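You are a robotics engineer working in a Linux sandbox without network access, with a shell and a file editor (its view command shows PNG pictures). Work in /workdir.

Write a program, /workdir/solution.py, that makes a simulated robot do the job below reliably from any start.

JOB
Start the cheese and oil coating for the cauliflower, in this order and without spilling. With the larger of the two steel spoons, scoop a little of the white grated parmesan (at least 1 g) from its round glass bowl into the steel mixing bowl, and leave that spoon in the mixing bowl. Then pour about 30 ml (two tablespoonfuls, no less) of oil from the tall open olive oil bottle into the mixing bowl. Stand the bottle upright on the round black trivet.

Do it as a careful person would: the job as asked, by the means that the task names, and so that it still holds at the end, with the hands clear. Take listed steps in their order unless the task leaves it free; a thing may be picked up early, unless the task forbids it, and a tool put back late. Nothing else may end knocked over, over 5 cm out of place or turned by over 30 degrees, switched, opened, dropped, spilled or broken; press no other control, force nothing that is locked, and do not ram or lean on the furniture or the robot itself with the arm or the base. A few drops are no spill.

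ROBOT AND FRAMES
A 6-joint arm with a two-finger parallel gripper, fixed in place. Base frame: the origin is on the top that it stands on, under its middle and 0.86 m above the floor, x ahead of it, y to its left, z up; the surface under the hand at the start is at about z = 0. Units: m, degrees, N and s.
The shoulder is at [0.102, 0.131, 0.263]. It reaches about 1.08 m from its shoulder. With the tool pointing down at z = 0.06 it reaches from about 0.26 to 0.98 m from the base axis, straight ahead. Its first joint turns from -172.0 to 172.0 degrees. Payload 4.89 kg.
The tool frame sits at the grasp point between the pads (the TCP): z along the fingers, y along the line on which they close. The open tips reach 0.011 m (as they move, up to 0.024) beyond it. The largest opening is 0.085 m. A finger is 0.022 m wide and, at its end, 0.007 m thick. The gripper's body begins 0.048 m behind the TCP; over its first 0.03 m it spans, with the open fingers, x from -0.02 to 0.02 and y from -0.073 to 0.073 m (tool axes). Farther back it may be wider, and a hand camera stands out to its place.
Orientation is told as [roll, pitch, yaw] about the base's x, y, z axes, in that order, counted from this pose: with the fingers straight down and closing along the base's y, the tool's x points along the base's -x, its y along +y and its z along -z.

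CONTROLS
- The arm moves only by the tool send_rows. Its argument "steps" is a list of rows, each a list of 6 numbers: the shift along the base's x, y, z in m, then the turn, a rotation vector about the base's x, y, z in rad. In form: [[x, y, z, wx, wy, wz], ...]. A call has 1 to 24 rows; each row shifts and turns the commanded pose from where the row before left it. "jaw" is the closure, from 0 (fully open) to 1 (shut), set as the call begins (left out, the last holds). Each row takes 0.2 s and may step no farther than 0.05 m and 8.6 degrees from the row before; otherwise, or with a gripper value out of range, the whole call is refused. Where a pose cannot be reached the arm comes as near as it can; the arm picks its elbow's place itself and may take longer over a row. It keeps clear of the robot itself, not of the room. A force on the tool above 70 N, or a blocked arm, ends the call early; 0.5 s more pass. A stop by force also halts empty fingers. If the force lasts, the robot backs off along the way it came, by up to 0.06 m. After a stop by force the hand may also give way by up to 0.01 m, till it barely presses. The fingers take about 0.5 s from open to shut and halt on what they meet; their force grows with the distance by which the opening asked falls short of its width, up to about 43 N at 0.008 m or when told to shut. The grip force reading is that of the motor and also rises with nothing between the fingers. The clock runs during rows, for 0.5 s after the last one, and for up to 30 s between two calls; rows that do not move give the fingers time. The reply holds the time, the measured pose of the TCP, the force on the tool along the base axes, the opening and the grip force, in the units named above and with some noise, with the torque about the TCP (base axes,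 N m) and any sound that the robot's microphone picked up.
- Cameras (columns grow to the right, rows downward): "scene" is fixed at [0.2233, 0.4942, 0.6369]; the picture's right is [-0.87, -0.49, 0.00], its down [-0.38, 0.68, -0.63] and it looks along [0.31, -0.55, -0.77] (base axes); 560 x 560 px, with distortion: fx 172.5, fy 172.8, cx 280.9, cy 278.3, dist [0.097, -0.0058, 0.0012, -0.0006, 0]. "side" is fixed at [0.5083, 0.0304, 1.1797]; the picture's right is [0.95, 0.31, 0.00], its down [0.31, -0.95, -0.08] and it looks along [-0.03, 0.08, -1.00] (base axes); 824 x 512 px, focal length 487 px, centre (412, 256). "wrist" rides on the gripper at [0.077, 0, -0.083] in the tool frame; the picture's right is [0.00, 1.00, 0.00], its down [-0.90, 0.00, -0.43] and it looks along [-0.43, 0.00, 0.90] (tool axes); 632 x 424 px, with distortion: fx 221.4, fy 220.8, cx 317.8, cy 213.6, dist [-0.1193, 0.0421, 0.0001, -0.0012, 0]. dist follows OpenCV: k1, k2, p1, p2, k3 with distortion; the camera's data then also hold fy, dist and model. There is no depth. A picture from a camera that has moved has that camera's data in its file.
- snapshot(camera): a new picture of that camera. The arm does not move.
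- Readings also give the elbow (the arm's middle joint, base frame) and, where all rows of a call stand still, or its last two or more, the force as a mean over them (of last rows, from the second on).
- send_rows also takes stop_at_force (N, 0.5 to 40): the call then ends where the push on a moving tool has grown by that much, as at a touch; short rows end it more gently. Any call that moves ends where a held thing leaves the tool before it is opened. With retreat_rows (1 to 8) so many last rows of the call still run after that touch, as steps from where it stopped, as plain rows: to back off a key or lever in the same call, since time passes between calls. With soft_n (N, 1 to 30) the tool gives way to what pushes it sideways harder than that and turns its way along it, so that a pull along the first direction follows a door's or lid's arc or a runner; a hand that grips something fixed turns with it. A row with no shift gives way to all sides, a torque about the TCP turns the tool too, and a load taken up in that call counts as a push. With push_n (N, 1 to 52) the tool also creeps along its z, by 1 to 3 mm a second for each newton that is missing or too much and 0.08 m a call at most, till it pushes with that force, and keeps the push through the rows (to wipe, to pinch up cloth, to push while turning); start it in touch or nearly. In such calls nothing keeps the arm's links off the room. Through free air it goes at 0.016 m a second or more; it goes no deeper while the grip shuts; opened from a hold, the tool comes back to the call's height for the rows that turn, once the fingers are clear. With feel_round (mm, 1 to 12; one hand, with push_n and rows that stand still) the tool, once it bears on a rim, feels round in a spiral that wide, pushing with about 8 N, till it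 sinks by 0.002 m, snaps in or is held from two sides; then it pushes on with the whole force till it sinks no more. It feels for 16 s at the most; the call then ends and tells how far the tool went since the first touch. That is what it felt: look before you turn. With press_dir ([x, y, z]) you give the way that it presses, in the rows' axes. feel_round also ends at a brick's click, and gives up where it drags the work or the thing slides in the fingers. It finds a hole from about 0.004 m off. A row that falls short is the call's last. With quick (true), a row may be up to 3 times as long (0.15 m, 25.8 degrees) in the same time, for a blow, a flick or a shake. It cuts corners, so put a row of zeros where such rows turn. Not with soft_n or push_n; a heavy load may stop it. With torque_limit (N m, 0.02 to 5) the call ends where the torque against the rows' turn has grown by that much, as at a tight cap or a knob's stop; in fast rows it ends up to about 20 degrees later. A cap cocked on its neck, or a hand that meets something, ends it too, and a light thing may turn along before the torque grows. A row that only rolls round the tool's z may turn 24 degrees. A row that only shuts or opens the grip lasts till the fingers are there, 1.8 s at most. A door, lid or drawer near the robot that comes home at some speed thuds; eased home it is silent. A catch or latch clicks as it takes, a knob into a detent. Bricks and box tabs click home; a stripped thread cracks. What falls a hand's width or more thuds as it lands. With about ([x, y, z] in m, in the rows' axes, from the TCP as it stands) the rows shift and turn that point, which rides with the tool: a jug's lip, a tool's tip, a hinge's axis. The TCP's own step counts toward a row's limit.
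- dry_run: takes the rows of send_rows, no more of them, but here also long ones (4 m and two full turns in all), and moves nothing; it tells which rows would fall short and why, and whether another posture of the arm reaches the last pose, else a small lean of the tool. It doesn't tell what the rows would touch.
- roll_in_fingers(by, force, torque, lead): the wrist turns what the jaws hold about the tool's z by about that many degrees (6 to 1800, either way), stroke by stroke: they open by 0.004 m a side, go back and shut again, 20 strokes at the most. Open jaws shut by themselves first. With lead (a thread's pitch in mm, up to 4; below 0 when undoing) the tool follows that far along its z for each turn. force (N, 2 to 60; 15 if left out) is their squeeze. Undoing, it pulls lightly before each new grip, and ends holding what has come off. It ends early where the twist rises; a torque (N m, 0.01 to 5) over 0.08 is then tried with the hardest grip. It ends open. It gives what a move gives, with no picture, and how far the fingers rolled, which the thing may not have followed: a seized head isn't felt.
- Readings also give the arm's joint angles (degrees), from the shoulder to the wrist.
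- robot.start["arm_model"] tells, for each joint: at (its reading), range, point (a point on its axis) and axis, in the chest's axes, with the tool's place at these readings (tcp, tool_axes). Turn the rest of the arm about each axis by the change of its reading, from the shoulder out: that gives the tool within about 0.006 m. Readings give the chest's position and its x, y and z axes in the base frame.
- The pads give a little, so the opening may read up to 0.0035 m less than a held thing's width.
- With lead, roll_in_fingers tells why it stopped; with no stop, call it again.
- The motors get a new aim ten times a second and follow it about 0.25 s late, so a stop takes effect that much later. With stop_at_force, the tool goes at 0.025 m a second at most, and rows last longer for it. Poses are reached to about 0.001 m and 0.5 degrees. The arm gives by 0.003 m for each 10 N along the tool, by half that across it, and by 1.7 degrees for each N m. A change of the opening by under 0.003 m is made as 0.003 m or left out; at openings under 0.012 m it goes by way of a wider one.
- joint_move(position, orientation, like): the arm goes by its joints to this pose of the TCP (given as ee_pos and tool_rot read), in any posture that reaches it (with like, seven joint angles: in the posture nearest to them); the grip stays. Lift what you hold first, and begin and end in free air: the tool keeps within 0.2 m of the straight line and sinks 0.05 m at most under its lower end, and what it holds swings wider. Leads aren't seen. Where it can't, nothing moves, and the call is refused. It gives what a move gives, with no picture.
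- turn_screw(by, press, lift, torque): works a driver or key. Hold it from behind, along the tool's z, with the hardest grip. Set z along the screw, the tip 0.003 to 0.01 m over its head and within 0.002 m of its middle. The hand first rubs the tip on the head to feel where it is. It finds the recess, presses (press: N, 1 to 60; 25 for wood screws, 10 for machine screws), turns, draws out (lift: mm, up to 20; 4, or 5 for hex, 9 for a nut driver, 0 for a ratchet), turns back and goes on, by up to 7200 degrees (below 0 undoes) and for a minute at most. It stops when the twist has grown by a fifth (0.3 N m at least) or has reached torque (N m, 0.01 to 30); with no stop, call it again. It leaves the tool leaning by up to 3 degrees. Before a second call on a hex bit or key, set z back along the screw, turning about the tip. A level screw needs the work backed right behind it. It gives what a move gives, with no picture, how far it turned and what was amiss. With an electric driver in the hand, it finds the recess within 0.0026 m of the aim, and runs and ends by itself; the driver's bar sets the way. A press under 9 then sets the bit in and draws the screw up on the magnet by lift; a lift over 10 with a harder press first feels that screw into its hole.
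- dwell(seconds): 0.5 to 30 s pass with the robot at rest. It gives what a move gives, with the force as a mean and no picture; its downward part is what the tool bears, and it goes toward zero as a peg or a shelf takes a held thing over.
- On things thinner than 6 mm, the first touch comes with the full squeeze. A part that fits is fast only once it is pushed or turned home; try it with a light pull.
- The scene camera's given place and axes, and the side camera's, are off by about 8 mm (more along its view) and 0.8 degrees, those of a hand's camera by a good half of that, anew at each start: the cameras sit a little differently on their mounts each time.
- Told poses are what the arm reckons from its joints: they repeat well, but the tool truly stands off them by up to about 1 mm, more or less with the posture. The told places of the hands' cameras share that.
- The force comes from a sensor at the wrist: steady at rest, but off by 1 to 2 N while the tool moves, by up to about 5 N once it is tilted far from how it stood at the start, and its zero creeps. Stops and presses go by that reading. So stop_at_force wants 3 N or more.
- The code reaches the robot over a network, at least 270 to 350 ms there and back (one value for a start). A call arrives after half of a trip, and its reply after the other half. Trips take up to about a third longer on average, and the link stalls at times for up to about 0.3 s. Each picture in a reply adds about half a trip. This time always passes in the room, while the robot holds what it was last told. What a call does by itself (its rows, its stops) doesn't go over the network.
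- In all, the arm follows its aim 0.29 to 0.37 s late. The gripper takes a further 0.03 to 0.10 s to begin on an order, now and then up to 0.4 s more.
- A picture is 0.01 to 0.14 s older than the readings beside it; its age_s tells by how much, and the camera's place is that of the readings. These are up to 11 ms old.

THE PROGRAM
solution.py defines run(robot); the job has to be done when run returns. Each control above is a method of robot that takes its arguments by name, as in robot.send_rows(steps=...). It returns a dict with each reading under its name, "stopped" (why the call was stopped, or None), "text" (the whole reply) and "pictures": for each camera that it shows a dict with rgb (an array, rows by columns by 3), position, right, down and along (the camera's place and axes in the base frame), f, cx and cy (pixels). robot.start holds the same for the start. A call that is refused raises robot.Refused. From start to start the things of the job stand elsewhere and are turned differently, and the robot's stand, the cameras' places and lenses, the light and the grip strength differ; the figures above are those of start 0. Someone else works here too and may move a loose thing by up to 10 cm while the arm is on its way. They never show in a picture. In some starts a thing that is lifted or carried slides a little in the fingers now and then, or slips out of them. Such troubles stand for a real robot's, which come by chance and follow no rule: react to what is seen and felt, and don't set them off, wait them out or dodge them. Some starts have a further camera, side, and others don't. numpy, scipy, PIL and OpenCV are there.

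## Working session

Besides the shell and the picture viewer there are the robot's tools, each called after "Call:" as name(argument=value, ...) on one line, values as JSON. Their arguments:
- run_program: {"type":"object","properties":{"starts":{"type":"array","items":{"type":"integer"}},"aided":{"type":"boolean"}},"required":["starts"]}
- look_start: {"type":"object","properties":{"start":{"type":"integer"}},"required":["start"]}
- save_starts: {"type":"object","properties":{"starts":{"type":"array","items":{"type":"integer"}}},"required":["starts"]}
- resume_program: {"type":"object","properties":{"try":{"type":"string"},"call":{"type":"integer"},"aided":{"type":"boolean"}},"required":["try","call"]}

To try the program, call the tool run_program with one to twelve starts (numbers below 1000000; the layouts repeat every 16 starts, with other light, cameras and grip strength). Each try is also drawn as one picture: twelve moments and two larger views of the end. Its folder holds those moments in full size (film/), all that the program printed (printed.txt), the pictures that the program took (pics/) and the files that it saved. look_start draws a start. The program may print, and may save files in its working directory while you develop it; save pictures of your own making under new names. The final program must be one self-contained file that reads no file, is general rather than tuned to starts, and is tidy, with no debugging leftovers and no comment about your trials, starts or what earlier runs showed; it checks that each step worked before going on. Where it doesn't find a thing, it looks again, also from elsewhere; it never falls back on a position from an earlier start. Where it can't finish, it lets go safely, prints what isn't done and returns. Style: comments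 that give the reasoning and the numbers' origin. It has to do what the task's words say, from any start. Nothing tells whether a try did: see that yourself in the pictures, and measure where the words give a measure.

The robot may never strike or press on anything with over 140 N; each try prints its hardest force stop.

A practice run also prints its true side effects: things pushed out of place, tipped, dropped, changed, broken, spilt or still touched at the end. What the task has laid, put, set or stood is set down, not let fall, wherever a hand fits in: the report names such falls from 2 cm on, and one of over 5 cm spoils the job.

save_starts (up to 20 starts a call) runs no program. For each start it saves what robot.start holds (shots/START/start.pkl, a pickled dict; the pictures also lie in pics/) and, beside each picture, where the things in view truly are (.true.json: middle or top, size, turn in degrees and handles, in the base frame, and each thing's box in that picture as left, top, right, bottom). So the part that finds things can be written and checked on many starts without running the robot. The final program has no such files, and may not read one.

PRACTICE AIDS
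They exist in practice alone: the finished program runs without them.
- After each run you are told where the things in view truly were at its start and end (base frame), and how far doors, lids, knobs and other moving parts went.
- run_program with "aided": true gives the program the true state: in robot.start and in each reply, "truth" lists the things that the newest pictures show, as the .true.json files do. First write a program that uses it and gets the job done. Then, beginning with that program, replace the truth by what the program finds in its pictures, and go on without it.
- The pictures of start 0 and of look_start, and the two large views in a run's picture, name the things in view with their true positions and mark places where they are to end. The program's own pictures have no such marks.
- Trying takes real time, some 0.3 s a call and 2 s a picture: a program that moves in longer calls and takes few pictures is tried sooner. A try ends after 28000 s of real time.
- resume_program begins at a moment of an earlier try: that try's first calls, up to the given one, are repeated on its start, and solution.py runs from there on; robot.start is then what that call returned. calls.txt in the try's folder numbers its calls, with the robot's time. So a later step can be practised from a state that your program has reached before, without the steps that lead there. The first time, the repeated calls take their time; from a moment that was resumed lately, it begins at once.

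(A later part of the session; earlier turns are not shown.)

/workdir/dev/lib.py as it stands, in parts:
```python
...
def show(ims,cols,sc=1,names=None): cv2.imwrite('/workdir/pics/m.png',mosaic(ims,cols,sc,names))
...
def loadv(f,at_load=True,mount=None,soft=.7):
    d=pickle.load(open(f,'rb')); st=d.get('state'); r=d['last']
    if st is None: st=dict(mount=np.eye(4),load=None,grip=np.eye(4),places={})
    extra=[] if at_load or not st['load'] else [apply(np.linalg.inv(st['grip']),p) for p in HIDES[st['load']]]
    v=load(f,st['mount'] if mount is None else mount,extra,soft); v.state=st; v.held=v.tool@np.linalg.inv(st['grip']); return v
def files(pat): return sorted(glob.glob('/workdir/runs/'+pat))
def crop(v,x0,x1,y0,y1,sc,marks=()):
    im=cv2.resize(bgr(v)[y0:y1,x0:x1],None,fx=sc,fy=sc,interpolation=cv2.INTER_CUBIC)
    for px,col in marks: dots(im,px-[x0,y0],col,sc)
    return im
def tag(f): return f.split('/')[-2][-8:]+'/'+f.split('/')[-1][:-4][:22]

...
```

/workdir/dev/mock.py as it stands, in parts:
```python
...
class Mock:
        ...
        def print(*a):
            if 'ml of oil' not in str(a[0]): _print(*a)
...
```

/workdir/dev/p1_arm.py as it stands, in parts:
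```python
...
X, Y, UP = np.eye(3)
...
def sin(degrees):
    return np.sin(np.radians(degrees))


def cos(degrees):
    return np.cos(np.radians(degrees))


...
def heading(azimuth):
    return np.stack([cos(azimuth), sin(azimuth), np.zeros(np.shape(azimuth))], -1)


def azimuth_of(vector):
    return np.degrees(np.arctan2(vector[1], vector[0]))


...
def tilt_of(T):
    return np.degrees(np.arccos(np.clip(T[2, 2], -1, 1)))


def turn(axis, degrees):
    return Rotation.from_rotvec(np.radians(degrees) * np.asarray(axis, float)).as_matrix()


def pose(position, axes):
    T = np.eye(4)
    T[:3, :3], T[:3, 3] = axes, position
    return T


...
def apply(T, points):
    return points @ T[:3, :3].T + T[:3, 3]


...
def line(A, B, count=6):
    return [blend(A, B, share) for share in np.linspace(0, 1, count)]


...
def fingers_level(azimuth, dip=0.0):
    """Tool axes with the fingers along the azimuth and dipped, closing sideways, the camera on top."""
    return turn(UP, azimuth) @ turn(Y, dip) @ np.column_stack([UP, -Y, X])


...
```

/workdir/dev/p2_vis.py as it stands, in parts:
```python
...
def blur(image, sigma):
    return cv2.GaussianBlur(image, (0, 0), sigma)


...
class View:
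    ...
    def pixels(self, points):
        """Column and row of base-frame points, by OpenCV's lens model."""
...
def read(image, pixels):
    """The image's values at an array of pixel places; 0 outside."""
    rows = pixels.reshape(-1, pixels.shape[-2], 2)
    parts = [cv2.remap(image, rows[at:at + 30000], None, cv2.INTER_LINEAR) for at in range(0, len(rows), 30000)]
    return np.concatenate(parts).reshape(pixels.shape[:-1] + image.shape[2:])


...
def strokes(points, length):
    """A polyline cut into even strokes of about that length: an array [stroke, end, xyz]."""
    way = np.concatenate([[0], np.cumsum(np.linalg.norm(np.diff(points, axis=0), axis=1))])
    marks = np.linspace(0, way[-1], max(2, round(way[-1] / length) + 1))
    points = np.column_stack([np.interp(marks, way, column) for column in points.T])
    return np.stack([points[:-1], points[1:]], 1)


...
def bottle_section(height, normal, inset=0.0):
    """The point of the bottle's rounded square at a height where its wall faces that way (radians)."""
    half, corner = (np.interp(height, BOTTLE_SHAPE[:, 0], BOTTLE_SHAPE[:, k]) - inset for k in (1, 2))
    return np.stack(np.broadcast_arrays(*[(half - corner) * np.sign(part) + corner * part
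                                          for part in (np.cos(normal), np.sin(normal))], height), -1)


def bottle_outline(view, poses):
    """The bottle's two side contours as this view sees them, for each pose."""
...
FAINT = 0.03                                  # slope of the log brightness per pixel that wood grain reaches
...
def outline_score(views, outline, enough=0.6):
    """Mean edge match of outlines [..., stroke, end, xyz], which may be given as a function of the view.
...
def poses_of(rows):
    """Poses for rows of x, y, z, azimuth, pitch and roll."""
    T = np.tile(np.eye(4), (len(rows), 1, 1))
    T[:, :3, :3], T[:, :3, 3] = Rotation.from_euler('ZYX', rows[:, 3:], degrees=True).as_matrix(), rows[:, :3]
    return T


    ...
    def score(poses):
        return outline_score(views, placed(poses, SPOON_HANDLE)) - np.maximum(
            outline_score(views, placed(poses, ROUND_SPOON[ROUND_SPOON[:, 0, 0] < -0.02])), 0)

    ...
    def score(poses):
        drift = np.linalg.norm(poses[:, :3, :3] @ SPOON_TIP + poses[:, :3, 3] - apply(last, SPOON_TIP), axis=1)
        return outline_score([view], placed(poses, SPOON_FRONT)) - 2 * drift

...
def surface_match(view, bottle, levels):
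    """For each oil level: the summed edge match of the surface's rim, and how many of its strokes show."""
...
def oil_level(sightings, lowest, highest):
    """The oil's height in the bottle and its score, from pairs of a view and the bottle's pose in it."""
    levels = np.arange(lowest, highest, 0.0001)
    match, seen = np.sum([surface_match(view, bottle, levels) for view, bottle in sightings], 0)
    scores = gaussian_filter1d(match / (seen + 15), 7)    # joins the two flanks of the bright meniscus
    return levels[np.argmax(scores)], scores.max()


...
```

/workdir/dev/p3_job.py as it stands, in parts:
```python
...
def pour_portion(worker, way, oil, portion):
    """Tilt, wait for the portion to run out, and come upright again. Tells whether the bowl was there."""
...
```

View /workdir/pics/m.png

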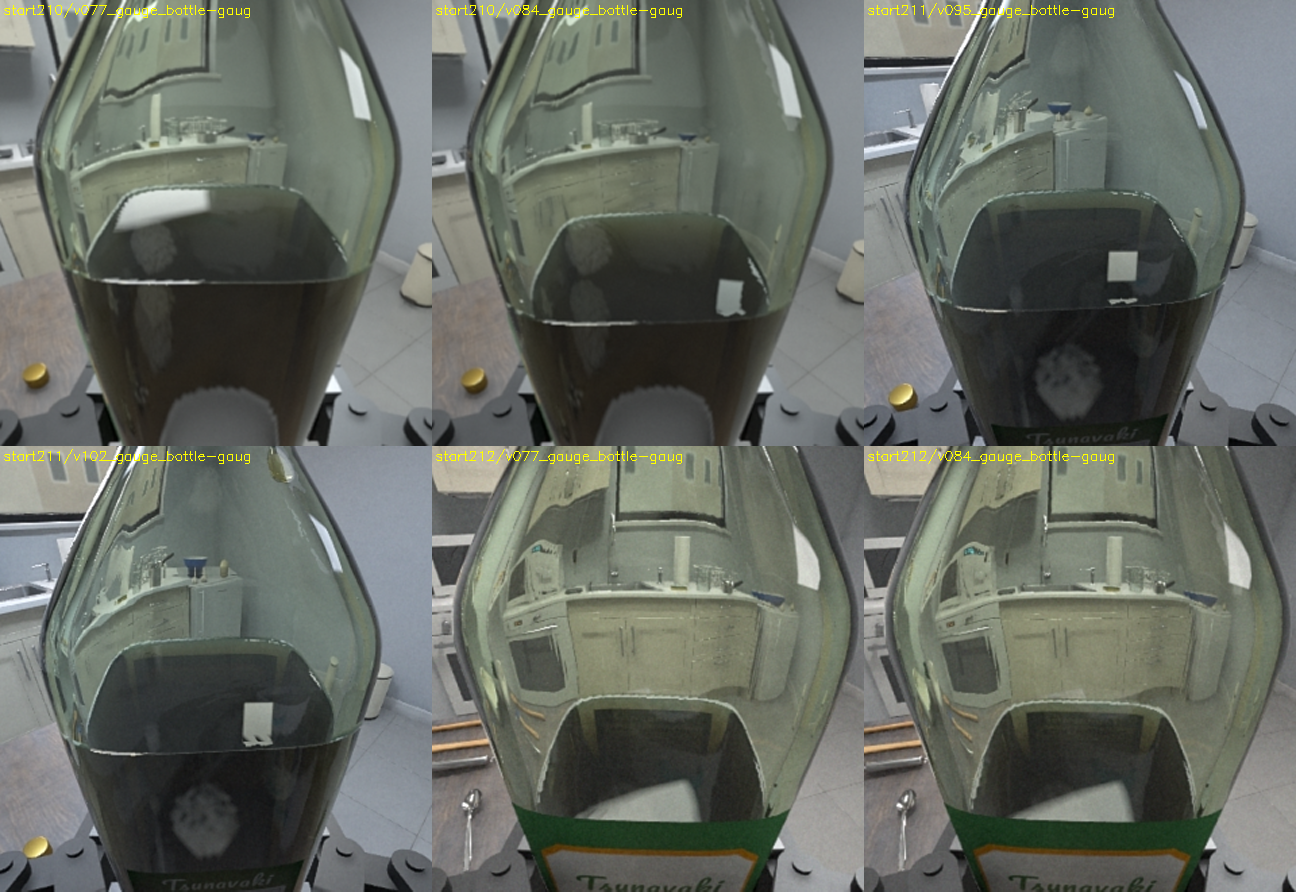

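```bash
cd /workdir/dev; cat > t24.py <<'E'
from lib import *
def fit2(score, start, slack, pivot, rounds=9, seed=0):
    random = np.random.default_rng(seed)
    best, spread = np.zeros(6), np.array(slack, float)
    for _ in range(rounds):
        rows = best + spread * np.vstack([np.zeros(6), random.normal(size=(40 * np.count_nonzero(slack), 6))])
        poses = start @ pivot @ poses_of(rows) @ np.linalg.inv(pivot)
        scores = score(poses)
        best, spread = rows[np.argmax(scores)], 0.68 * spread
    return poses[np.argmax(scores)], scores.max()
for d in files('014_start1*')+files('015_start21[012]'):
    fs=[f for f in sorted(glob.glob(d+'/v*bottle*.pkl')) if ('gauge_bottle' in f or 'measure' in f) and 'portion' not in f]
    first=None
    for f in fs:
      out=''
      for soft in (.7,1.2,2):
        v=loadv(f,soft=soft)
        g=v.state['grip']
        face=90*np.round(azimuth_of(g[:3,2])/90)
        if tilt_of(v.held)>20: break
        # start square to the pads
        g0=pose(g[:3,3]*[abs(cos(face)),abs(sin(face)),1],fingers_level(face,-np.degrees(np.arcsin(g[2,2]))))
        piv=pose(g0[:3,3],turn(UP,face))
        T,sc=fit2(lambda poses: outline_score([v], lambda view: bottle_outline(view, poses)),v.tool@np.linalg.inv(g0),[.003,.001,.004,0,1.5,0],piv,12)
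        G=np.linalg.inv(piv)@np.linalg.inv(T)@v.tool
        v7=loadv(f)
        lv,ls=oil_level([(v7,T)],.11,.19)
        gg=np.linalg.inv(T)@v.tool
        out+=' | %.2f x%.1f y%.1f z%.1f dip%.1f L%.1f %.2f'%(sc,*(1000*turn(UP,-face)@gg[:3,3]),-np.degrees(np.arcsin(gg[2,2])),1000*lv,ls)
      if out: print(tag(f)[5:14],f.split('-')[-1][:4],int(face),out)
E
python3 t24.py
```

```text
116/v065_ take 0  | 0.42 x2.6 y1.1 z120.5 dip9.2 L138.7 0.39 | 0.46 x3.6 y1.2 z120.6 dip8.2 L139.2 0.37 | 0.44 x4.0 y1.1 z120.7 dip8.3 L139.6 0.36
116/v067_ take 0  | 0.23 x-9.1 y-1.2 z138.0 dip8.7 L130.2 0.36 | 0.36 x-5.5 y-0.1 z140.3 dip7.2 L135.9 0.43 | 0.34 x-5.8 y-0.1 z140.1 dip6.9 L135.6 0.43
116/v069_ take 0  | 0.38 x1.3 y0.6 z142.8 dip9.8 L146.2 0.37 | 0.42 x1.6 y0.1 z142.0 dip8.0 L143.1 0.35 | 0.41 x5.3 y0.6 z141.4 dip7.8 L152.5 0.29
131/v066_ take 0  | 0.43 x1.1 y-0.3 z122.7 dip9.3 L135.8 0.20 | 0.45 x1.3 y-0.3 z122.8 dip9.1 L136.0 0.20 | 0.44 x2.1 y0.2 z122.2 dip8.5 L136.0 0.18
131/v068_ take 0  | 0.42 x2.1 y-0.4 z122.2 dip8.2 L135.6 0.19 | 0.44 x3.6 y-0.5 z122.3 dip7.1 L136.5 0.18 | 0.44 x0.1 y-0.2 z123.1 dip10.7 L135.6 0.20
131/v070_ take 0  | 0.42 x-3.4 y-0.4 z122.2 dip12.9 L135.4 0.23 | 0.46 x-1.6 y0.0 z121.7 dip11.2 L136.2 0.20 | 0.44 x-2.3 y0.2 z121.9 dip11.4 L136.0 0.21
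131/v076_ gaug 0  | 0.44 x-0.7 y0.4 z130.8 dip10.2 L136.7 0.24 | 0.44 x0.1 y0.4 z129.7 dip9.1 L136.1 0.24 | 0.43 x-1.2 y0.9 z130.0 dip10.4 L135.4 0.24
131/v086_ gaug 0  | 0.46 x3.9 y0.1 z129.9 dip5.7 L114.2 0.24 | 0.44 x-0.4 y-0.3 z130.1 dip9.9 L114.9 0.29 | 0.43 x-4.2 y1.5 z129.5 dip10.8 L118.7 0.23
131/v089_ set_ 0  | 0.53 x3.7 y0.4 z130.5 dip5.6 L134.6 0.16 | 0.57 x3.8 y0.4 z130.4 dip5.6 L134.7 0.16 | 0.52 x0.5 y0.5 z130.0 dip8.8 L131.9 0.17
210/v072_ take -90  | 0.36 x-1.3 y0.8 z119.0 dip10.6 L176.3 0.30 | 0.39 x-1.0 y0.5 z120.8 dip10.6 L178.2 0.29 | 0.41 x-1.0 y0.5 z120.8 dip10.5 L178.2 0.30
210/v074_ take -90  | 0.35 x-0.6 y0.6 z120.9 dip10.2 L178.0 0.33 | 0.39 x-2.0 y0.8 z122.1 dip11.4 L179.1 0.34 | 0.44 x-3.7 y-0.0 z119.9 dip11.8 L176.5 0.34
210/v077_ gaug -90  | 0.44 x-2.7 y0.9 z119.4 dip11.7 L176.6 0.28 | 0.48 x-2.5 y1.0 z119.3 dip11.5 L176.5 0.29 | 0.50 x-3.2 y1.1 z121.1 dip12.5 L178.4 0.27
210/v084_ gaug -90  | 0.42 x-2.1 y0.9 z119.5 dip11.3 L166.9 0.32 | 0.48 x-2.7 y0.9 z119.4 dip11.8 L166.7 0.32 | 0.45 x-0.7 y1.0 z119.4 dip10.0 L166.8 0.31
210/v091_ gaug -90  | 0.43 x-2.0 y1.0 z119.2 dip11.1 L166.8 0.32 | 0.48 x-2.6 y1.0 z119.1 dip11.7 L166.6 0.33 | 0.49 x-2.7 y0.9 z119.1 dip11.8 L166.7 0.32
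210/v098_ gaug -90  | 0.44 x-2.6 y0.8 z119.3 dip11.8 L166.7 0.33 | 0.48 x-2.6 y0.8 z119.3 dip11.9 L166.8 0.33 | 0.49 x-2.5 y0.9 z118.8 dip11.5 L166.2 0.34
210/v102_ set_ -90  | 0.40 x-2.5 y0.4 z119.5 dip11.2 L167.6 0.33 | 0.44 x-2.3 y0.4 z118.9 dip10.9 L167.0 0.33 | 0.43 x0.5 y0.5 z118.8 dip8.4 L167.1 0.32
211/v090_ take 0  | 0.43 x2.0 y0.8 z121.0 dip11.0 L180.7 0.27 | 0.47 x0.5 y0.9 z120.5 dip11.8 L179.9 0.28 | 0.45 x2.8 y0.8 z120.9 dip10.1 L180.5 0.28
211/v092_ take 0  | 0.45 x-0.4 y0.2 z121.5 dip13.0 L181.0 0.29 | 0.47 x-0.8 y0.5 z120.7 dip13.4 L180.0 0.28 | 0.46 x-3.8 y1.1 z120.5 dip13.0 L179.0 0.25
211/v095_ gaug 0  | 0.47 x1.8 y0.6 z121.5 dip11.5 L180.5 0.24 | 0.49 x-0.4 y0.6 z121.3 dip13.3 L180.2 0.24 | 0.48 x-0.2 y0.6 z121.4 dip13.1 L180.2 0.24
211/v102_ gaug 0  | 0.37 x-1.0 y-1.0 z121.7 dip10.4 L131.4 0.22 | 0.49 x2.3 y1.0 z122.0 dip10.7 L181.3 0.26 | 0.51 x2.4 y1.3 z121.0 dip10.8 L180.4 0.24
211/v109_ gaug 0  | 0.48 x-0.8 y0.7 z121.3 dip13.3 L177.9 0.25 | 0.48 x3.0 y0.9 z120.7 dip10.0 L177.5 0.26 | 0.51 x2.9 y1.1 z121.1 dip10.4 L178.0 0.24
211/v117_ gaug 0  | 0.47 x3.6 y1.1 z120.7 dip9.6 L177.7 0.26 | 0.49 x0.8 y0.7 z121.3 dip12.2 L178.3 0.26 | 0.49 x2.5 y0.7 z121.5 dip10.7 L178.5 0.26
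211/v120_ set_ 0  | 0.44 x2.3 y0.8 z121.5 dip10.0 L130.7 0.28 | 0.48 x1.2 y0.2 z121.5 dip10.0 L129.8 0.29 | 0.48 x2.7 y0.8 z121.4 dip9.6 L130.9 0.28
212/v072_ take 180  | 0.45 x0.1 y0.5 z121.1 dip10.0 L156.9 0.42 | 0.47 x0.1 y0.9 z121.5 dip9.6 L157.1 0.43 | 0.53 x-1.2 y0.5 z120.6 dip11.1 L156.2 0.44
212/v074_ take 180  | 0.43 x0.4 y0.6 z121.7 dip10.1 L157.4 0.44 | 0.47 x0.2 y1.2 z121.0 dip9.5 L156.7 0.43 | 0.48 x-0.0 y1.3 z120.9 dip9.7 L156.6 0.42
212/v077_ gaug 180  | 0.42 x0.1 y0.9 z121.3 dip9.9 L156.7 0.41 | 0.46 x0.1 y0.6 z121.2 dip10.3 L156.8 0.38 | 0.47 x-1.1 y0.8 z120.4 dip10.9 L155.7 0.40
212/v084_ gaug 180  | 0.42 x0.2 y0.3 z121.1 dip9.9 L154.6 0.37 | 0.46 x-0.2 y0.4 z120.9 dip10.3 L154.4 0.39 | 0.47 x-0.4 y0.4 z120.8 dip10.4 L154.2 0.39
212/v091_ gaug 180  | 0.46 x-0.4 y1.0 z129.4 dip10.0 L155.8 0.30 | 0.49 x0.2 y1.2 z130.7 dip9.5 L157.6 0.30 | 0.51 x-0.8 y1.0 z131.1 dip10.4 L157.2 0.31
212/v116_ take 180  | 0.40 x0.8 y1.3 z123.7 dip10.1 L157.5 0.45 | 0.48 x-0.6 y2.0 z121.0 dip10.6 L154.4 0.41 | 0.50 x0.2 y1.5 z120.4 dip10.2 L154.1 0.46
212/v118_ take 180  | 0.48 x0.6 y1.2 z125.7 dip9.9 L154.7 0.42 | 0.50 x1.1 y1.1 z126.0 dip9.5 L155.1 0.41 | 0.54 x-0.4 y1.3 z125.7 dip11.0 L154.5 0.44
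212/v121_ gaug 180  | 0.50 x0.1 y0.9 z130.4 dip9.8 L153.9 0.38 | 0.53 x0.1 y1.0 z130.4 dip9.8 L154.0 0.37 | 0.52 x0.4 y1.1 z130.5 dip9.8 L154.1 0.37
212/v146_ take 180  | 0.45 x1.2 y1.0 z120.5 dip9.8 L154.6 0.45 | 0.50 x1.3 y1.0 z120.4 dip9.8 L154.6 0.45 | 0.51 x0.7 y1.1 z120.3 dip10.2 L154.4 0.46
212/v148_ take 180  | 0.42 x0.5 y1.0 z120.9 dip9.5 L154.4 0.46 | 0.51 x0.7 y0.9 z121.1 dip10.8 L154.8 0.45 | 0.49 x0.4 y1.5 z120.9 dip10.2 L154.4 0.42
212/v151_ gaug -180  | 0.42 x0.9 y0.9 z121.3 dip9.9 L154.8 0.42 | 0.47 x0.9 y0.8 z120.5 dip9.8 L154.0 0.42 | 0.46 x0.5 y0.5 z120.5 dip9.6 L153.7 0.37
212/v158_ gaug -180  | 0.47 x0.3 y0.9 z125.6 dip10.1 L154.5 0.43 | 0.52 x0.3 y0.9 z125.6 dip10.1 L154.4 0.43 | 0.51 x0.3 y0.9 z125.9 dip10.3 L154.7 0.43
212/v165_ gaug -180  | 0.45 x1.0 y0.9 z125.8 dip9.6 L154.8 0.43 | 0.49 x0.6 y1.0 z125.5 dip10.1 L154.3 0.43 | 0.49 x0.7 y0.8 z124.9 dip9.9 L153.8 0.43
212/v172_ gaug -180  | 0.45 x1.1 y0.8 z126.2 dip9.6 L150.6 0.46 | 0.50 x0.1 y0.8 z125.9 dip10.6 L150.3 0.45 | 0.44 x0.6 y0.7 z134.4 dip10.5 L158.8 0.46
212/v175_ set_ -180  | 0.45 x1.0 y0.6 z125.7 dip9.9 L150.2 0.42 | 0.50 x0.5 y0.6 z125.5 dip10.1 L149.9 0.42 | 0.54 x0.0 y0.6 z125.4 dip10.5 L149.7 0.41
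```

```bash
cd /workdir/dev; cat > t25.py <<'E'
from lib import *
exec(open('t24.py').read().split('for d in')[0].split('\n',1)[1])
def signed(view,poses,faint=FAINT):
    o=bottle_outline(view,poses); n=o.shape[1]//2; sign=np.r_[np.ones(n),-np.ones(n)]
    ends=view.pixels(o); middle, along = ends.mean(-2), ends[..., 1, :] - ends[..., 0, :]
    along /= np.linalg.norm(along, axis=-1, keepdims=True) + 1e-6
    slope = read(view.slopes, middle)
    across = sign*(slope[..., 0] * along[..., 1] - slope[..., 1] * along[..., 0]); lengthwise = (slope * along).sum(-1)
    m=(across - np.abs(lengthwise)) / (np.hypot(across, lengthwise) + 2 * faint); free=read(view.free, middle)
    return m,free
def sscore(view,poses,faint):
    m,free=signed(view,poses,faint); return (m*free).mean(-1)/np.maximum(free.mean(-1),.6)
def cases():
  for d in files('014_start1*')+files('015_start21[012]'):
    for f in [f for f in sorted(glob.glob(d+'/v*bottle*.pkl')) if ('gauge_bottle' in f or 'measure' in f) and 'portion' not in f]:
        v=loadv(f); g=v.state['grip']; face=90*np.round(azimuth_of(g[:3,2])/90)
        if tilt_of(v.held)>20: continue
        g0=pose(g[:3,3]*[abs(cos(face)),abs(sin(face)),1],fingers_level(face,-np.degrees(np.arcsin(g[2,2]))))
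        yield f,v,face,g0,pose(g0[:3,3],turn(UP,face))
def desc(v,T,face):
    gg=np.linalg.inv(T)@v.tool; return 'x%.1f y%.1f z%.1f dip%.1f'%(*(1000*turn(UP,-face)@gg[:3,3]),-np.degrees(np.arcsin(gg[2,2])))
if __name__=='__main__':
  ims=[];names=[]
  for f,v,face,g0,piv in cases():
    if not any(k in f for k in ('210/v077','211/v095','212/v077','131/v076','116/v065','212/v121')): continue
    for s in (1,-1):
        T,sc=fit2(lambda p: sscore(v,p,FAINT) if s==1 else outline_score([v], lambda view: bottle_outline(view, p)),v.tool@np.linalg.inv(g0),[.003,.001,.004,0,1.5,0],piv,12)
        print(tag(f),s,'%.2f'%sc,desc(v,T,face))
        if s==1:
            px=v.pixels(bottle_outline(v,T[None])[0].mean(1)); ims.append(crop(v,160,480,0,300,2,[(px,(0,0,255))])); names.append(tag(f))
  show(ims[:4],2,1,names)
E
python3 t25.py
```

```text
start116/v065_gauge_bottle-take 1 0.41 x3.5 y1.2 z120.6 dip8.1
start116/v065_gauge_bottle-take -1 0.42 x2.6 y1.1 z120.5 dip9.2
start131/v076_gauge_bottle-gaug 1 0.29 x-0.3 y0.3 z129.6 dip10.3
start131/v076_gauge_bottle-gaug -1 0.44 x-0.7 y0.4 z130.8 dip10.2
start210/v077_gauge_bottle-gaug 1 0.41 x-0.8 y1.0 z119.2 dip9.9
start210/v077_gauge_bottle-gaug -1 0.44 x-2.7 y0.9 z119.4 dip11.7
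start211/v095_gauge_bottle-gaug 1 0.27 x-0.1 y-0.8 z122.2 dip10.8
start211/v095_gauge_bottle-gaug -1 0.47 x1.8 y0.6 z121.5 dip11.5
start212/v077_gauge_bottle-gaug 1 0.36 x-0.2 y1.0 z120.8 dip10.0
start212/v077_gauge_bottle-gaug -1 0.42 x0.1 y0.9 z121.3 dip9.9
start212/v121_gauge_bottle-gaug 1 0.43 x0.0 y0.8 z130.2 dip9.9
start212/v121_gauge_bottle-gaug -1 0.50 x0.1 y0.9 z130.4 dip9.8
```

View /workdir/pics/m.png

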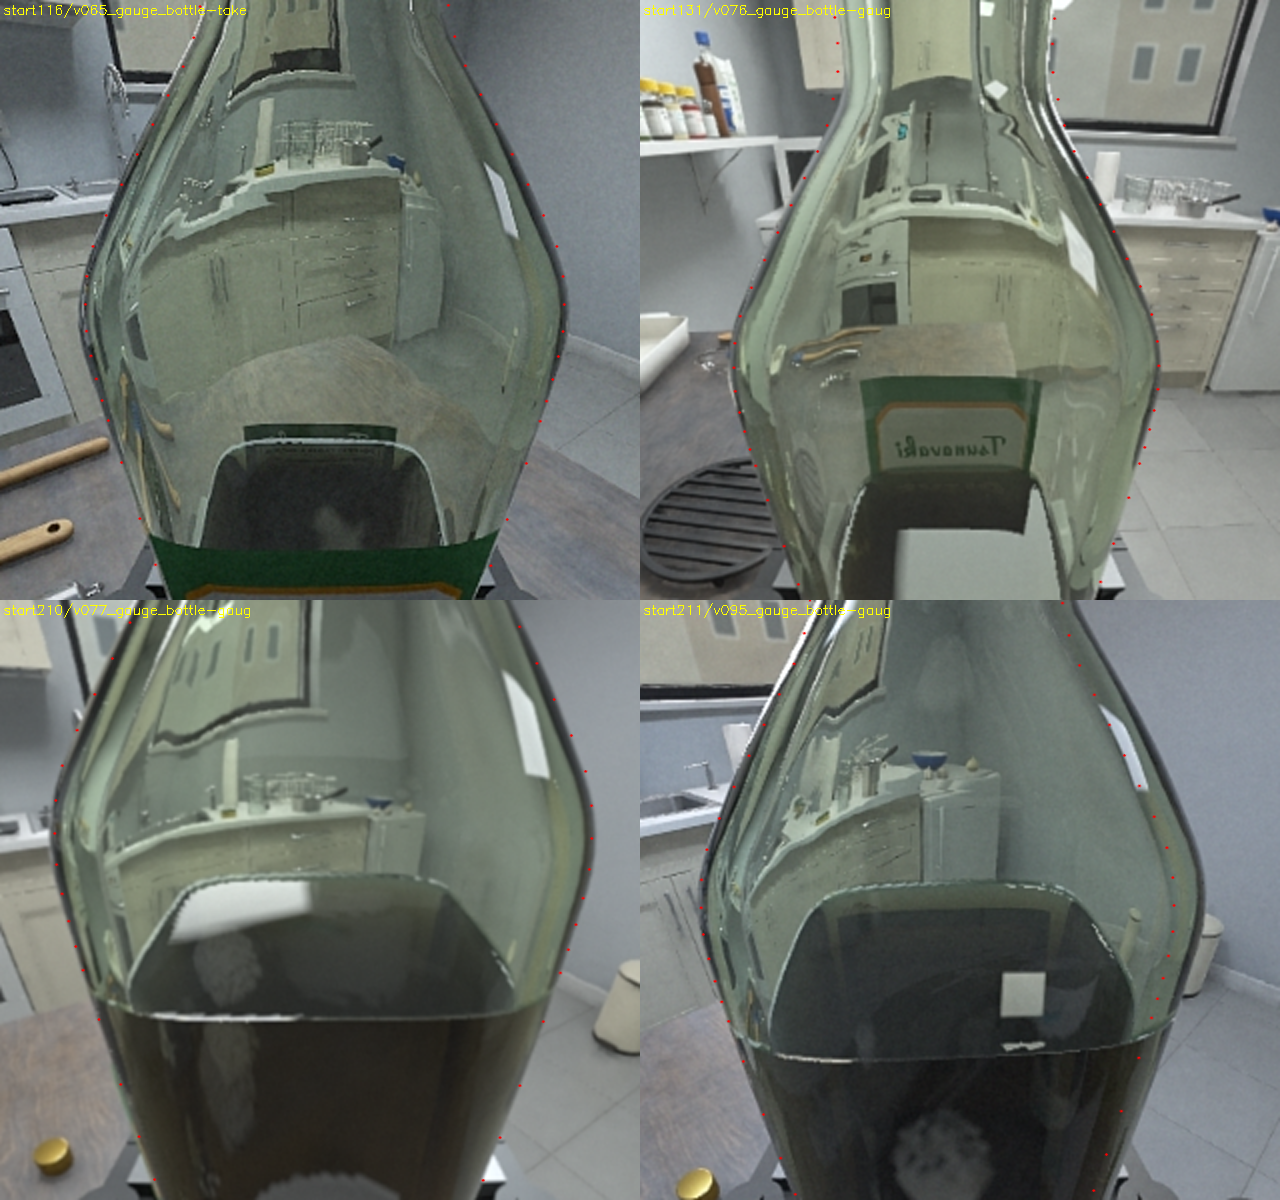

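```bash
cd /workdir/dev; cat > t26.py <<'E'
from t25 import *
def profiles(view, poses, lo=-3, hi=7):
    ends = view.pixels(bottle_outline(view, poses))
    middle, along = ends.mean(-2), ends[..., 1, :] - ends[..., 0, :]
    n=middle.shape[1]//2
    normal = along[..., ::-1] * [-1, 1] / (np.linalg.norm(along, axis=-1, keepdims=True) + 1e-6)*np.r_[np.ones(n),-np.ones(n)][:,None]
    values = read(view.soft, (middle[..., None, :] + np.arange(lo, hi)[:, None] * normal[..., None, :]).astype(np.float32))
    values = values - values.mean(-1, keepdims=True)
    return values / np.sqrt((values ** 2).sum(-1, keepdims=True) + 0.02) * read(view.free, middle)[..., None]
ref=None
for f,v,face,g0,piv in cases():
    v.soft=blur(v.grey,.8)
    key=(f.split('/')[-2],face,)
    if 'take' in f: ref=None; continue
    if ref is None:
        v12=loadv(f,soft=1.2)
        T,sc=fit2(lambda p: outline_score([v12], lambda view: bottle_outline(view, p)),v.held,[.003,.001,.003,1.5,1.5,0],piv,12)
        ref=profiles(v,T[None])[0]; G=np.linalg.inv(T)@v.tool; L0=oil_level([(v,T)],.125,.19)[0]; last=L0
        print(tag(f),'REF %.2f'%sc,desc(v,T,face),'L %.1f'%(1000*L0)); continue
    out=''
    for seed in (0,1):
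        t=time.time()
        score=lambda p:(profiles(v,p)*ref).sum((1,2))/(ref**2).sum()
        st=v.tool@np.linalg.inv(G)@poses_of(np.outer(np.arange(-.02,.005,.001),np.eye(6)[2]))
        T,sc=fit2(score,st[np.argmax(score(st))],[.0012,.0003,.001,.7,1,0],piv,10,seed)
        L,ls=oil_level([(v,T)],last-.02,last+.003)
        out+=' | %.2f %s L %.1f %.2f'%(sc,desc(v,T,face),1000*L,ls)
    last=L
    print(tag(f),out,'%.1f'%(time.time()-t))
E
python3 t26.py
```

```text
start131/v076_gauge_bottle-gaug REF 0.44 x1.2 y-0.6 z130.3 dip8.6 L 139.0
start131/v086_gauge_bottle-gaug  | 0.97 x0.8 y-0.7 z130.4 dip8.9 L 121.9 0.19 | 0.97 x0.9 y-0.6 z130.4 dip8.8 L 122.0 0.19 0.2
start131/v089_gauge_bottle-set_  | 0.65 x1.8 y-0.3 z131.0 dip7.6 L 123.4 0.15 | 0.65 x1.7 y-0.4 z130.9 dip7.7 L 123.4 0.15 0.2
start210/v077_gauge_bottle-gaug REF 0.49 x-2.9 y0.9 z119.5 dip11.9 L 176.7
start210/v084_gauge_bottle-gaug  | 0.98 x-3.5 y1.0 z119.7 dip12.6 L 166.9 0.33 | 0.99 x-3.1 y0.9 z119.7 dip12.3 L 166.9 0.33 0.2
start210/v091_gauge_bottle-gaug  | 0.97 x-3.5 y0.9 z119.4 dip12.7 L 166.9 0.33 | 0.97 x-3.6 y0.8 z119.4 dip12.7 L 166.9 0.32 0.2
start210/v098_gauge_bottle-gaug  | 0.99 x-3.0 y0.8 z119.4 dip12.3 L 166.8 0.33 | 0.99 x-2.7 y0.7 z119.4 dip12.0 L 167.0 0.32 0.2
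start210/v102_gauge_bottle-set_  | 0.82 x-2.7 y0.5 z119.5 dip11.6 L 167.5 0.33 | 0.82 x-2.9 y0.5 z119.5 dip11.7 L 167.5 0.32 0.2
start211/v095_gauge_bottle-gaug REF 0.50 x2.4 y0.7 z121.6 dip10.9 L 180.7
start211/v102_gauge_bottle-gaug  | 0.98 x1.7 y1.0 z121.4 dip11.1 L 180.6 0.22 | 0.99 x1.7 y0.9 z121.4 dip11.1 L 180.6 0.24 0.2
start211/v109_gauge_bottle-gaug  | 0.99 x1.9 y0.9 z121.5 dip11.1 L 178.2 0.22 | 0.99 x1.7 y0.8 z121.6 dip11.2 L 178.2 0.22 0.2
start211/v117_gauge_bottle-gaug  | 0.99 x1.9 y0.9 z121.4 dip11.3 L 178.3 0.26 | 0.99 x1.9 y0.8 z121.3 dip11.2 L 178.3 0.26 0.2
start211/v120_gauge_bottle-set_  | 0.83 x0.8 y0.6 z122.0 dip11.4 L 178.3 0.27 | 0.82 x1.1 y0.7 z122.1 dip11.2 L 178.3 0.25 0.2
start212/v077_gauge_bottle-gaug REF 0.46 x0.3 y0.7 z120.9 dip9.7 L 156.3
start212/v084_gauge_bottle-gaug  | 0.99 x0.4 y0.4 z121.0 dip9.6 L 154.5 0.39 | 0.98 x-0.0 y0.4 z121.1 dip10.0 L 154.5 0.41 0.2
start212/v091_gauge_bottle-gaug  | 0.68 x1.3 y0.7 z129.1 dip8.2 L 152.8 0.29 | 0.68 x1.5 y0.6 z129.1 dip8.0 L 156.1 0.28 0.2
start212/v121_gauge_bottle-gaug REF 0.55 x-0.1 y1.2 z130.4 dip10.0 L 156.8
start212/v151_gauge_bottle-gaug REF 0.47 x0.8 y0.9 z120.5 dip9.9 L 154.0
start212/v158_gauge_bottle-gaug  | 0.75 x-0.8 y0.6 z125.3 dip11.4 L 154.0 0.42 | 0.75 x-1.0 y0.6 z125.3 dip11.6 L 154.0 0.41 0.2
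start212/v165_gauge_bottle-gaug  | 0.71 x1.0 y0.9 z124.8 dip9.5 L 153.9 0.41 | 0.68 x0.4 y0.6 z124.1 dip10.0 L 152.9 0.41 0.2
start212/v172_gauge_bottle-gaug  | 0.68 x0.5 y0.8 z125.4 dip10.1 L 149.8 0.44 | 0.73 x-0.6 y0.5 z125.6 dip11.5 L 149.7 0.43 0.2
start212/v175_gauge_bottle-set_  | 0.80 x0.1 y0.5 z125.3 dip10.7 L 149.5 0.41 | 0.80 x0.0 y0.5 z125.3 dip10.7 L 149.6 0.42 0.2
```

```bash
cd /workdir/dev; cat > t27.py <<'E'
from t25 import *
ims=[];names=[]
for f,v,face,g0,piv in cases():
    if not any(k in f for k in ('212/v077','212/v091','212/v121','131/v076','131/v086','116/v065')): continue
    v12=loadv(f,soft=1.2)
    T,sc=fit2(lambda p: outline_score([v12], lambda view: bottle_outline(view, p)),v.held,[.003,.001,.005,1.5,1.5,0],piv,12)
    levels=np.arange(.11,.17,.0001); m,s=surface_match(v,T,levels); y=gaussian_filter1d(m/(s+15),7); L=levels[y.argmax()]
    rim = strokes(bottle_section(0.1, np.radians(np.arange(5, 370, 10)), BOTTLE_WALL) * [1, 1, 0], 0.002).mean(1)
    im=crop(v,230,410,150,300,2.4,[(v.pixels(apply(T,rim+L*UP)),(0,0,255))])
    g=np.full((120,im.shape[1],3),255,np.uint8)
    for yy,col in ((m/(s+15),(200,200,200)),(y,(0,0,0))): cv2.polylines(g,[np.column_stack([np.linspace(0,im.shape[1],len(y)),110-220*yy]).astype(np.int32)],False,col)
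    for k in range(7): cv2.line(g,(k*im.shape[1]//6,110),(k*im.shape[1]//6,120),(0,0,255))
    ims.append(np.vstack([im,g])); names.append(tag(f)[5:14]+' L%.1f '%(1000*L)+desc(v,T,face))
show(ims,3,1,names)
E
python3 t27.py
```

```text
(no output)
```

View /workdir/pics/m.png

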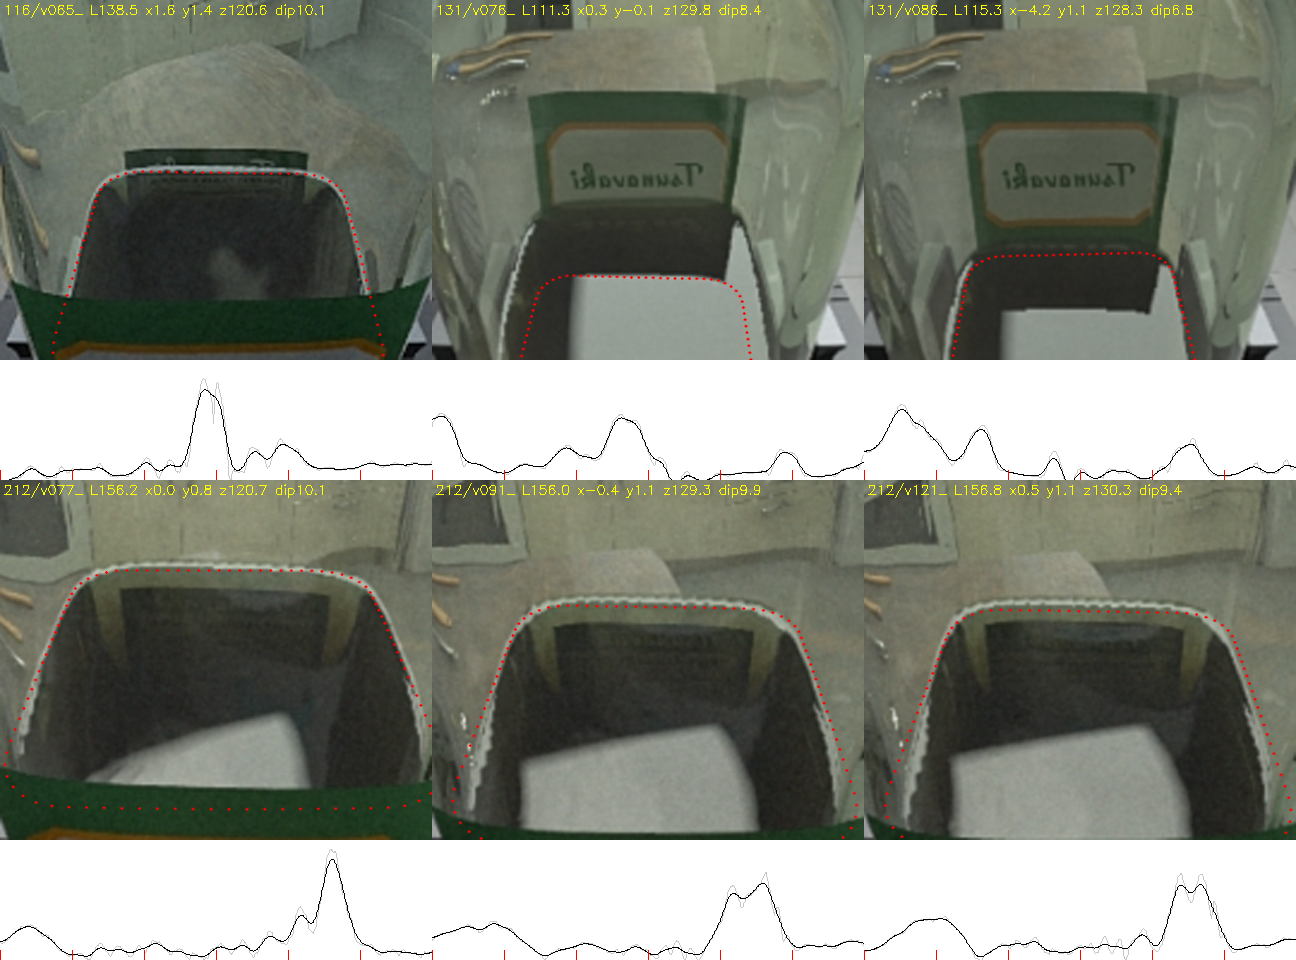

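```bash
cd /workdir/dev; cat > t28.py <<'E'
from lib import *
ims=[];names=[]
fs=files('014_start131/v*pour*.pkl')+files('015_start212/v*pour_portion.pkl')[:2]+files('015_start210/v*pour_portion.pkl')[:2]+files('015_start211/v*pour_portion.pkl')[:1]
print([tag(f) for f in fs])
for f in fs:
    v=loadv(f)
    if tilt_of(v.held)<30: continue
    ims.append(crop(v,160,480,0,400,1.35)); names.append(tag(f)+' %.0f'%tilt_of(v.held))
show(ims[:6],3,1,names)
E
python3 t28.py
```

```text
['start131/v073_locate-pour', 'start131/v078_pour-add_oil', 'start212/v079_gauge_bottle-pour', 'start212/v086_gauge_bottle-pour', 'start210/v079_gauge_bottle-pour', 'start210/v086_gauge_bottle-pour', 'start211/v097_gauge_bottle-pour']
```

View /workdir/pics/m.png

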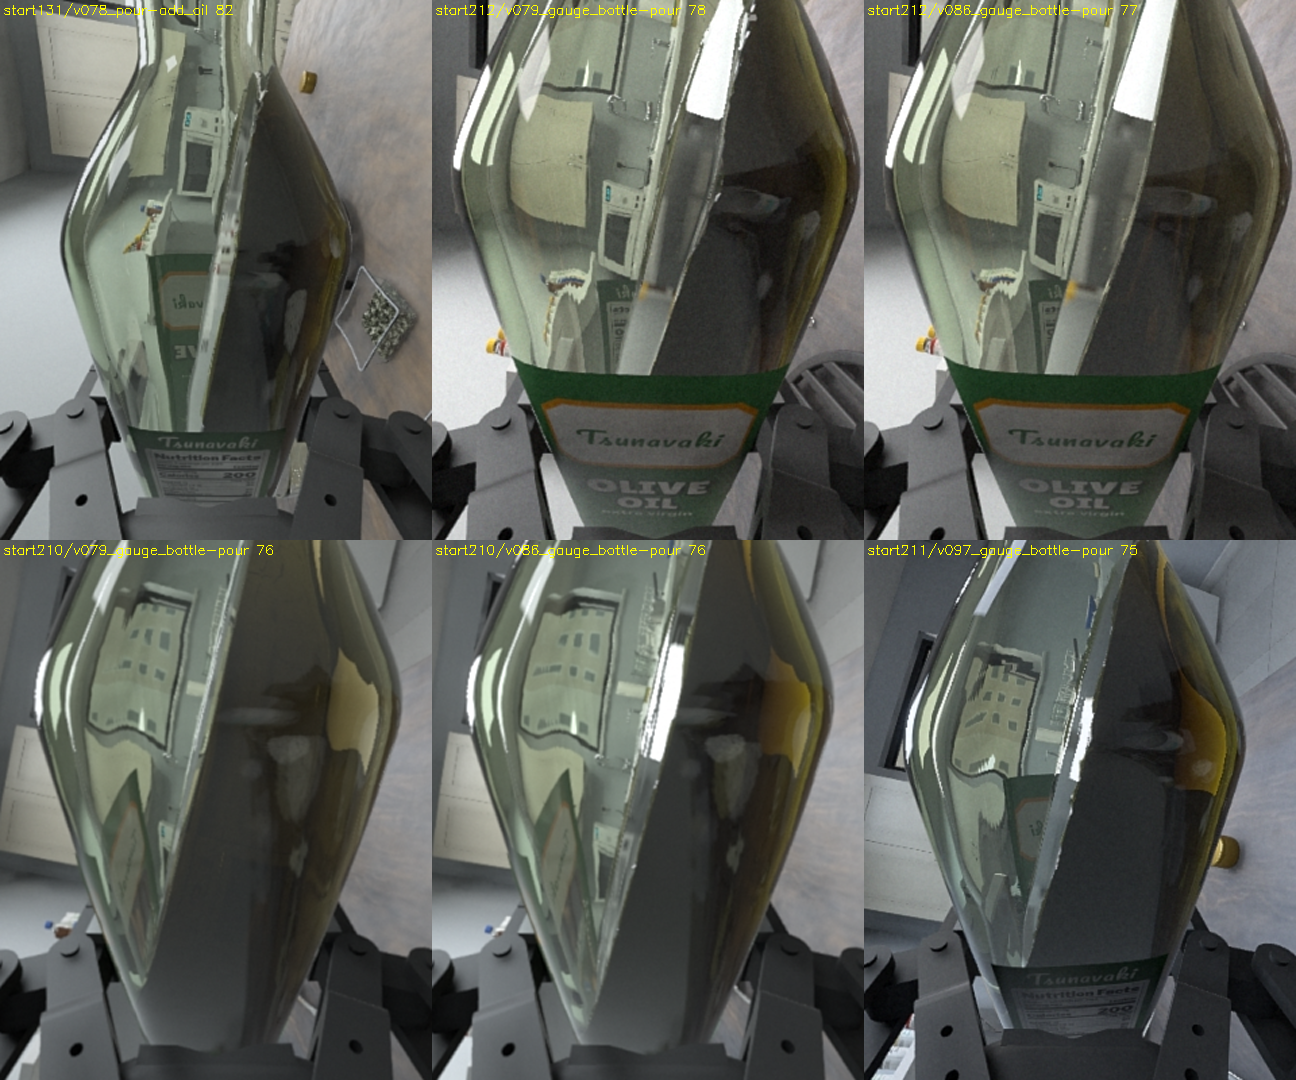

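```bash
cd /workdir/dev
cat > t29.py <<'E'
from t25 import *
def inner(height, across):
    half, corner = (np.interp(height, BOTTLE_SHAPE[:, 0], BOTTLE_SHAPE[:, k]) - BOTTLE_WALL for k in (1, 2))
    into_corner = np.maximum(np.abs(across) - half + corner, 0)
    return (half - corner + np.sqrt(np.maximum(corner ** 2 - into_corner ** 2, 0))) * (np.abs(across) < half)
cell=.0005
H,A=np.meshgrid(np.arange(0.008, BOTTLE_HEIGHT, cell), np.arange(-0.03, 0.03, cell) + cell / 2)
CV=2e6*inner(H,A)*cell**2
def vol(up,s): return (CV*np.clip((s-H*up[2]-A*up[1])/cell+.5,0,1)).sum()
def oil_line(view,bottle,lo=.171,hi=.205):
    up=bottle[2,:3]; heights=np.arange(lo,hi,.001)
    surfaces=.185*up[2]+np.arange(-.024,.012,.00002)
    across=(surfaces[:,None]-up[2]*heights)/up[1]
    depth=-inner(heights,across)
    pts=np.stack(np.broadcast_arrays(depth,across-up[0]*depth/up[1],heights),-1)
    px=view.pixels(apply(bottle,pts)); g=read(view.grey,px)
    st=gaussian_filter1d(g,12,axis=0,order=1)*12*2.5
    sc=(np.tanh(st/.5)*(depth<-.015)).mean(1); i=sc.argmax()
    return surfaces[i],sc,px[i]
if __name__=='__main__':
  ims=[];names=[]
  for f in files('014_start131/v078*')+files('015_start21[012]/v*pour_portion.pkl'):
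    v=loadv(f,soft=1.2); g=v.state['grip']; face=90*np.round(azimuth_of(g[:3,2])/90)
    g0=pose([-(g[:3,3]@-heading(face)),0,g[2,3]],fingers_level(0,-np.degrees(np.arcsin(g[2,2])))); piv=pose(g0[:3,3],np.eye(3))
    T,sc=fit2(lambda p: outline_score([v], lambda view: bottle_outline(view, p)),v.tool@np.linalg.inv(g0),[.001,.001,.003,1.5,1,0],piv,12)
    s,y,px=oil_line(v,T); 
    o=y.copy(); o[max(y.argmax()-50,0):y.argmax()+50]=0
    print(tag(f)[5:14],'%.2f'%sc,desc(v,T,0),'tilt %.1f vol %.1f score %.2f second %.2f'%(tilt_of(T),vol(T[2,:3],s),y.max(),o.max()), 'parts',[round(vol(T[2,:3],oil_line(v,T,a,b)[0]),1) for a,b in ((.171,.182),(.182,.193),(.193,.205),(.205,.215))])
    im=crop(v,220,420,60,300,1.6,[(px[::3],(0,0,255))]); gg=np.full((80,im.shape[1],3),255,np.uint8)
    cv2.polylines(gg,[np.column_stack([np.linspace(0,im.shape[1],len(y)),55-50*y]).astype(np.int32)],False,(0,0,0))
    ims.append(np.vstack([im,gg])); names.append(tag(f)[5:14])
  show(ims[:8],4,1,names)
E
python3 t29.py
```

```text
131/v078_ 0.47 x-0.5 y0.2 z128.8 dip10.2 tilt 81.7 vol 382.0 score 0.83 second 0.28 parts [np.float64(383.2), np.float64(381.5), np.float64(382.0), np.float64(381.8)]
210/v079_ 0.44 x-0.3 y1.0 z120.7 dip10.4 tilt 76.0 vol 498.8 score 0.76 second 0.32 parts [np.float64(501.7), np.float64(498.6), np.float64(498.5), np.float64(498.8)]
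210/v086_ 0.43 x-1.1 y1.2 z123.3 dip10.2 tilt 78.0 vol 461.6 score 0.78 second 0.22 parts [np.float64(461.8), np.float64(461.6), np.float64(461.6), np.float64(459.0)]
210/v093_ 0.46 x-0.8 y0.4 z120.6 dip10.8 tilt 76.5 vol 448.1 score 0.85 second 0.28 parts [np.float64(447.6), np.float64(447.7), np.float64(449.1), np.float64(448.8)]
211/v097_ 0.47 x-0.4 y1.3 z120.5 dip13.3 tilt 75.3 vol 485.7 score 0.62 second 0.35 parts [np.float64(483.9), np.float64(486.7), np.float64(489.7), np.float64(491.8)]
211/v104_ 0.43 x4.1 y0.7 z120.7 dip9.4 tilt 76.5 vol 482.7 score 0.71 second 0.35 parts [np.float64(480.8), np.float64(482.6), np.float64(541.5), np.float64(488.9)]
211/v111_ 0.43 x2.8 y2.3 z124.7 dip9.3 tilt 75.0 vol 486.5 score 0.59 second 0.22 parts [np.float64(484.6), np.float64(487.7), np.float64(490.3), np.float64(490.9)]
212/v079_ 0.49 x0.0 y1.6 z122.7 dip9.7 tilt 77.8 vol 427.1 score 0.76 second 0.26 parts [np.float64(428.0), np.float64(426.9), np.float64(426.7), np.float64(436.3)]
212/v086_ 0.48 x0.3 y1.5 z120.7 dip9.9 tilt 77.0 vol 434.8 score 0.71 second 0.41 parts [np.float64(434.3), np.float64(433.5), np.float64(436.5), np.float64(441.4)]
212/v093_ 0.57 x-0.2 y1.6 z136.3 dip10.1 tilt 78.9 vol 389.6 score 0.82 second 0.21 parts [np.float64(390.7), np.float64(387.4), np.float64(389.6), np.float64(499.6)]
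212/v123_ 0.56 x0.3 y1.9 z133.5 dip9.8 tilt 77.6 vol 430.6 score 0.76 second 0.17 parts [np.float64(430.4), np.float64(430.6), np.float64(501.4), np.float64(508.7)]
212/v153_ 0.48 x0.8 y2.0 z120.7 dip10.5 tilt 78.0 vol 421.2 score 0.75 second 0.32 parts [np.float64(420.2), np.float64(421.0), np.float64(487.5), np.float64(428.9)]
212/v160_ 0.50 x0.5 y2.2 z124.9 dip10.8 tilt 77.1 vol 435.6 score 0.69 second 0.33 parts [np.float64(434.5), np.float64(434.5), np.float64(437.7), np.float64(442.2)]
212/v167_ 0.53 x0.4 y1.8 z125.2 dip10.6 tilt 78.8 vol 421.5 score 0.77 second 0.27 parts [np.float64(420.6), np.float64(421.5), np.float64(489.9), np.float64(427.0)]
```

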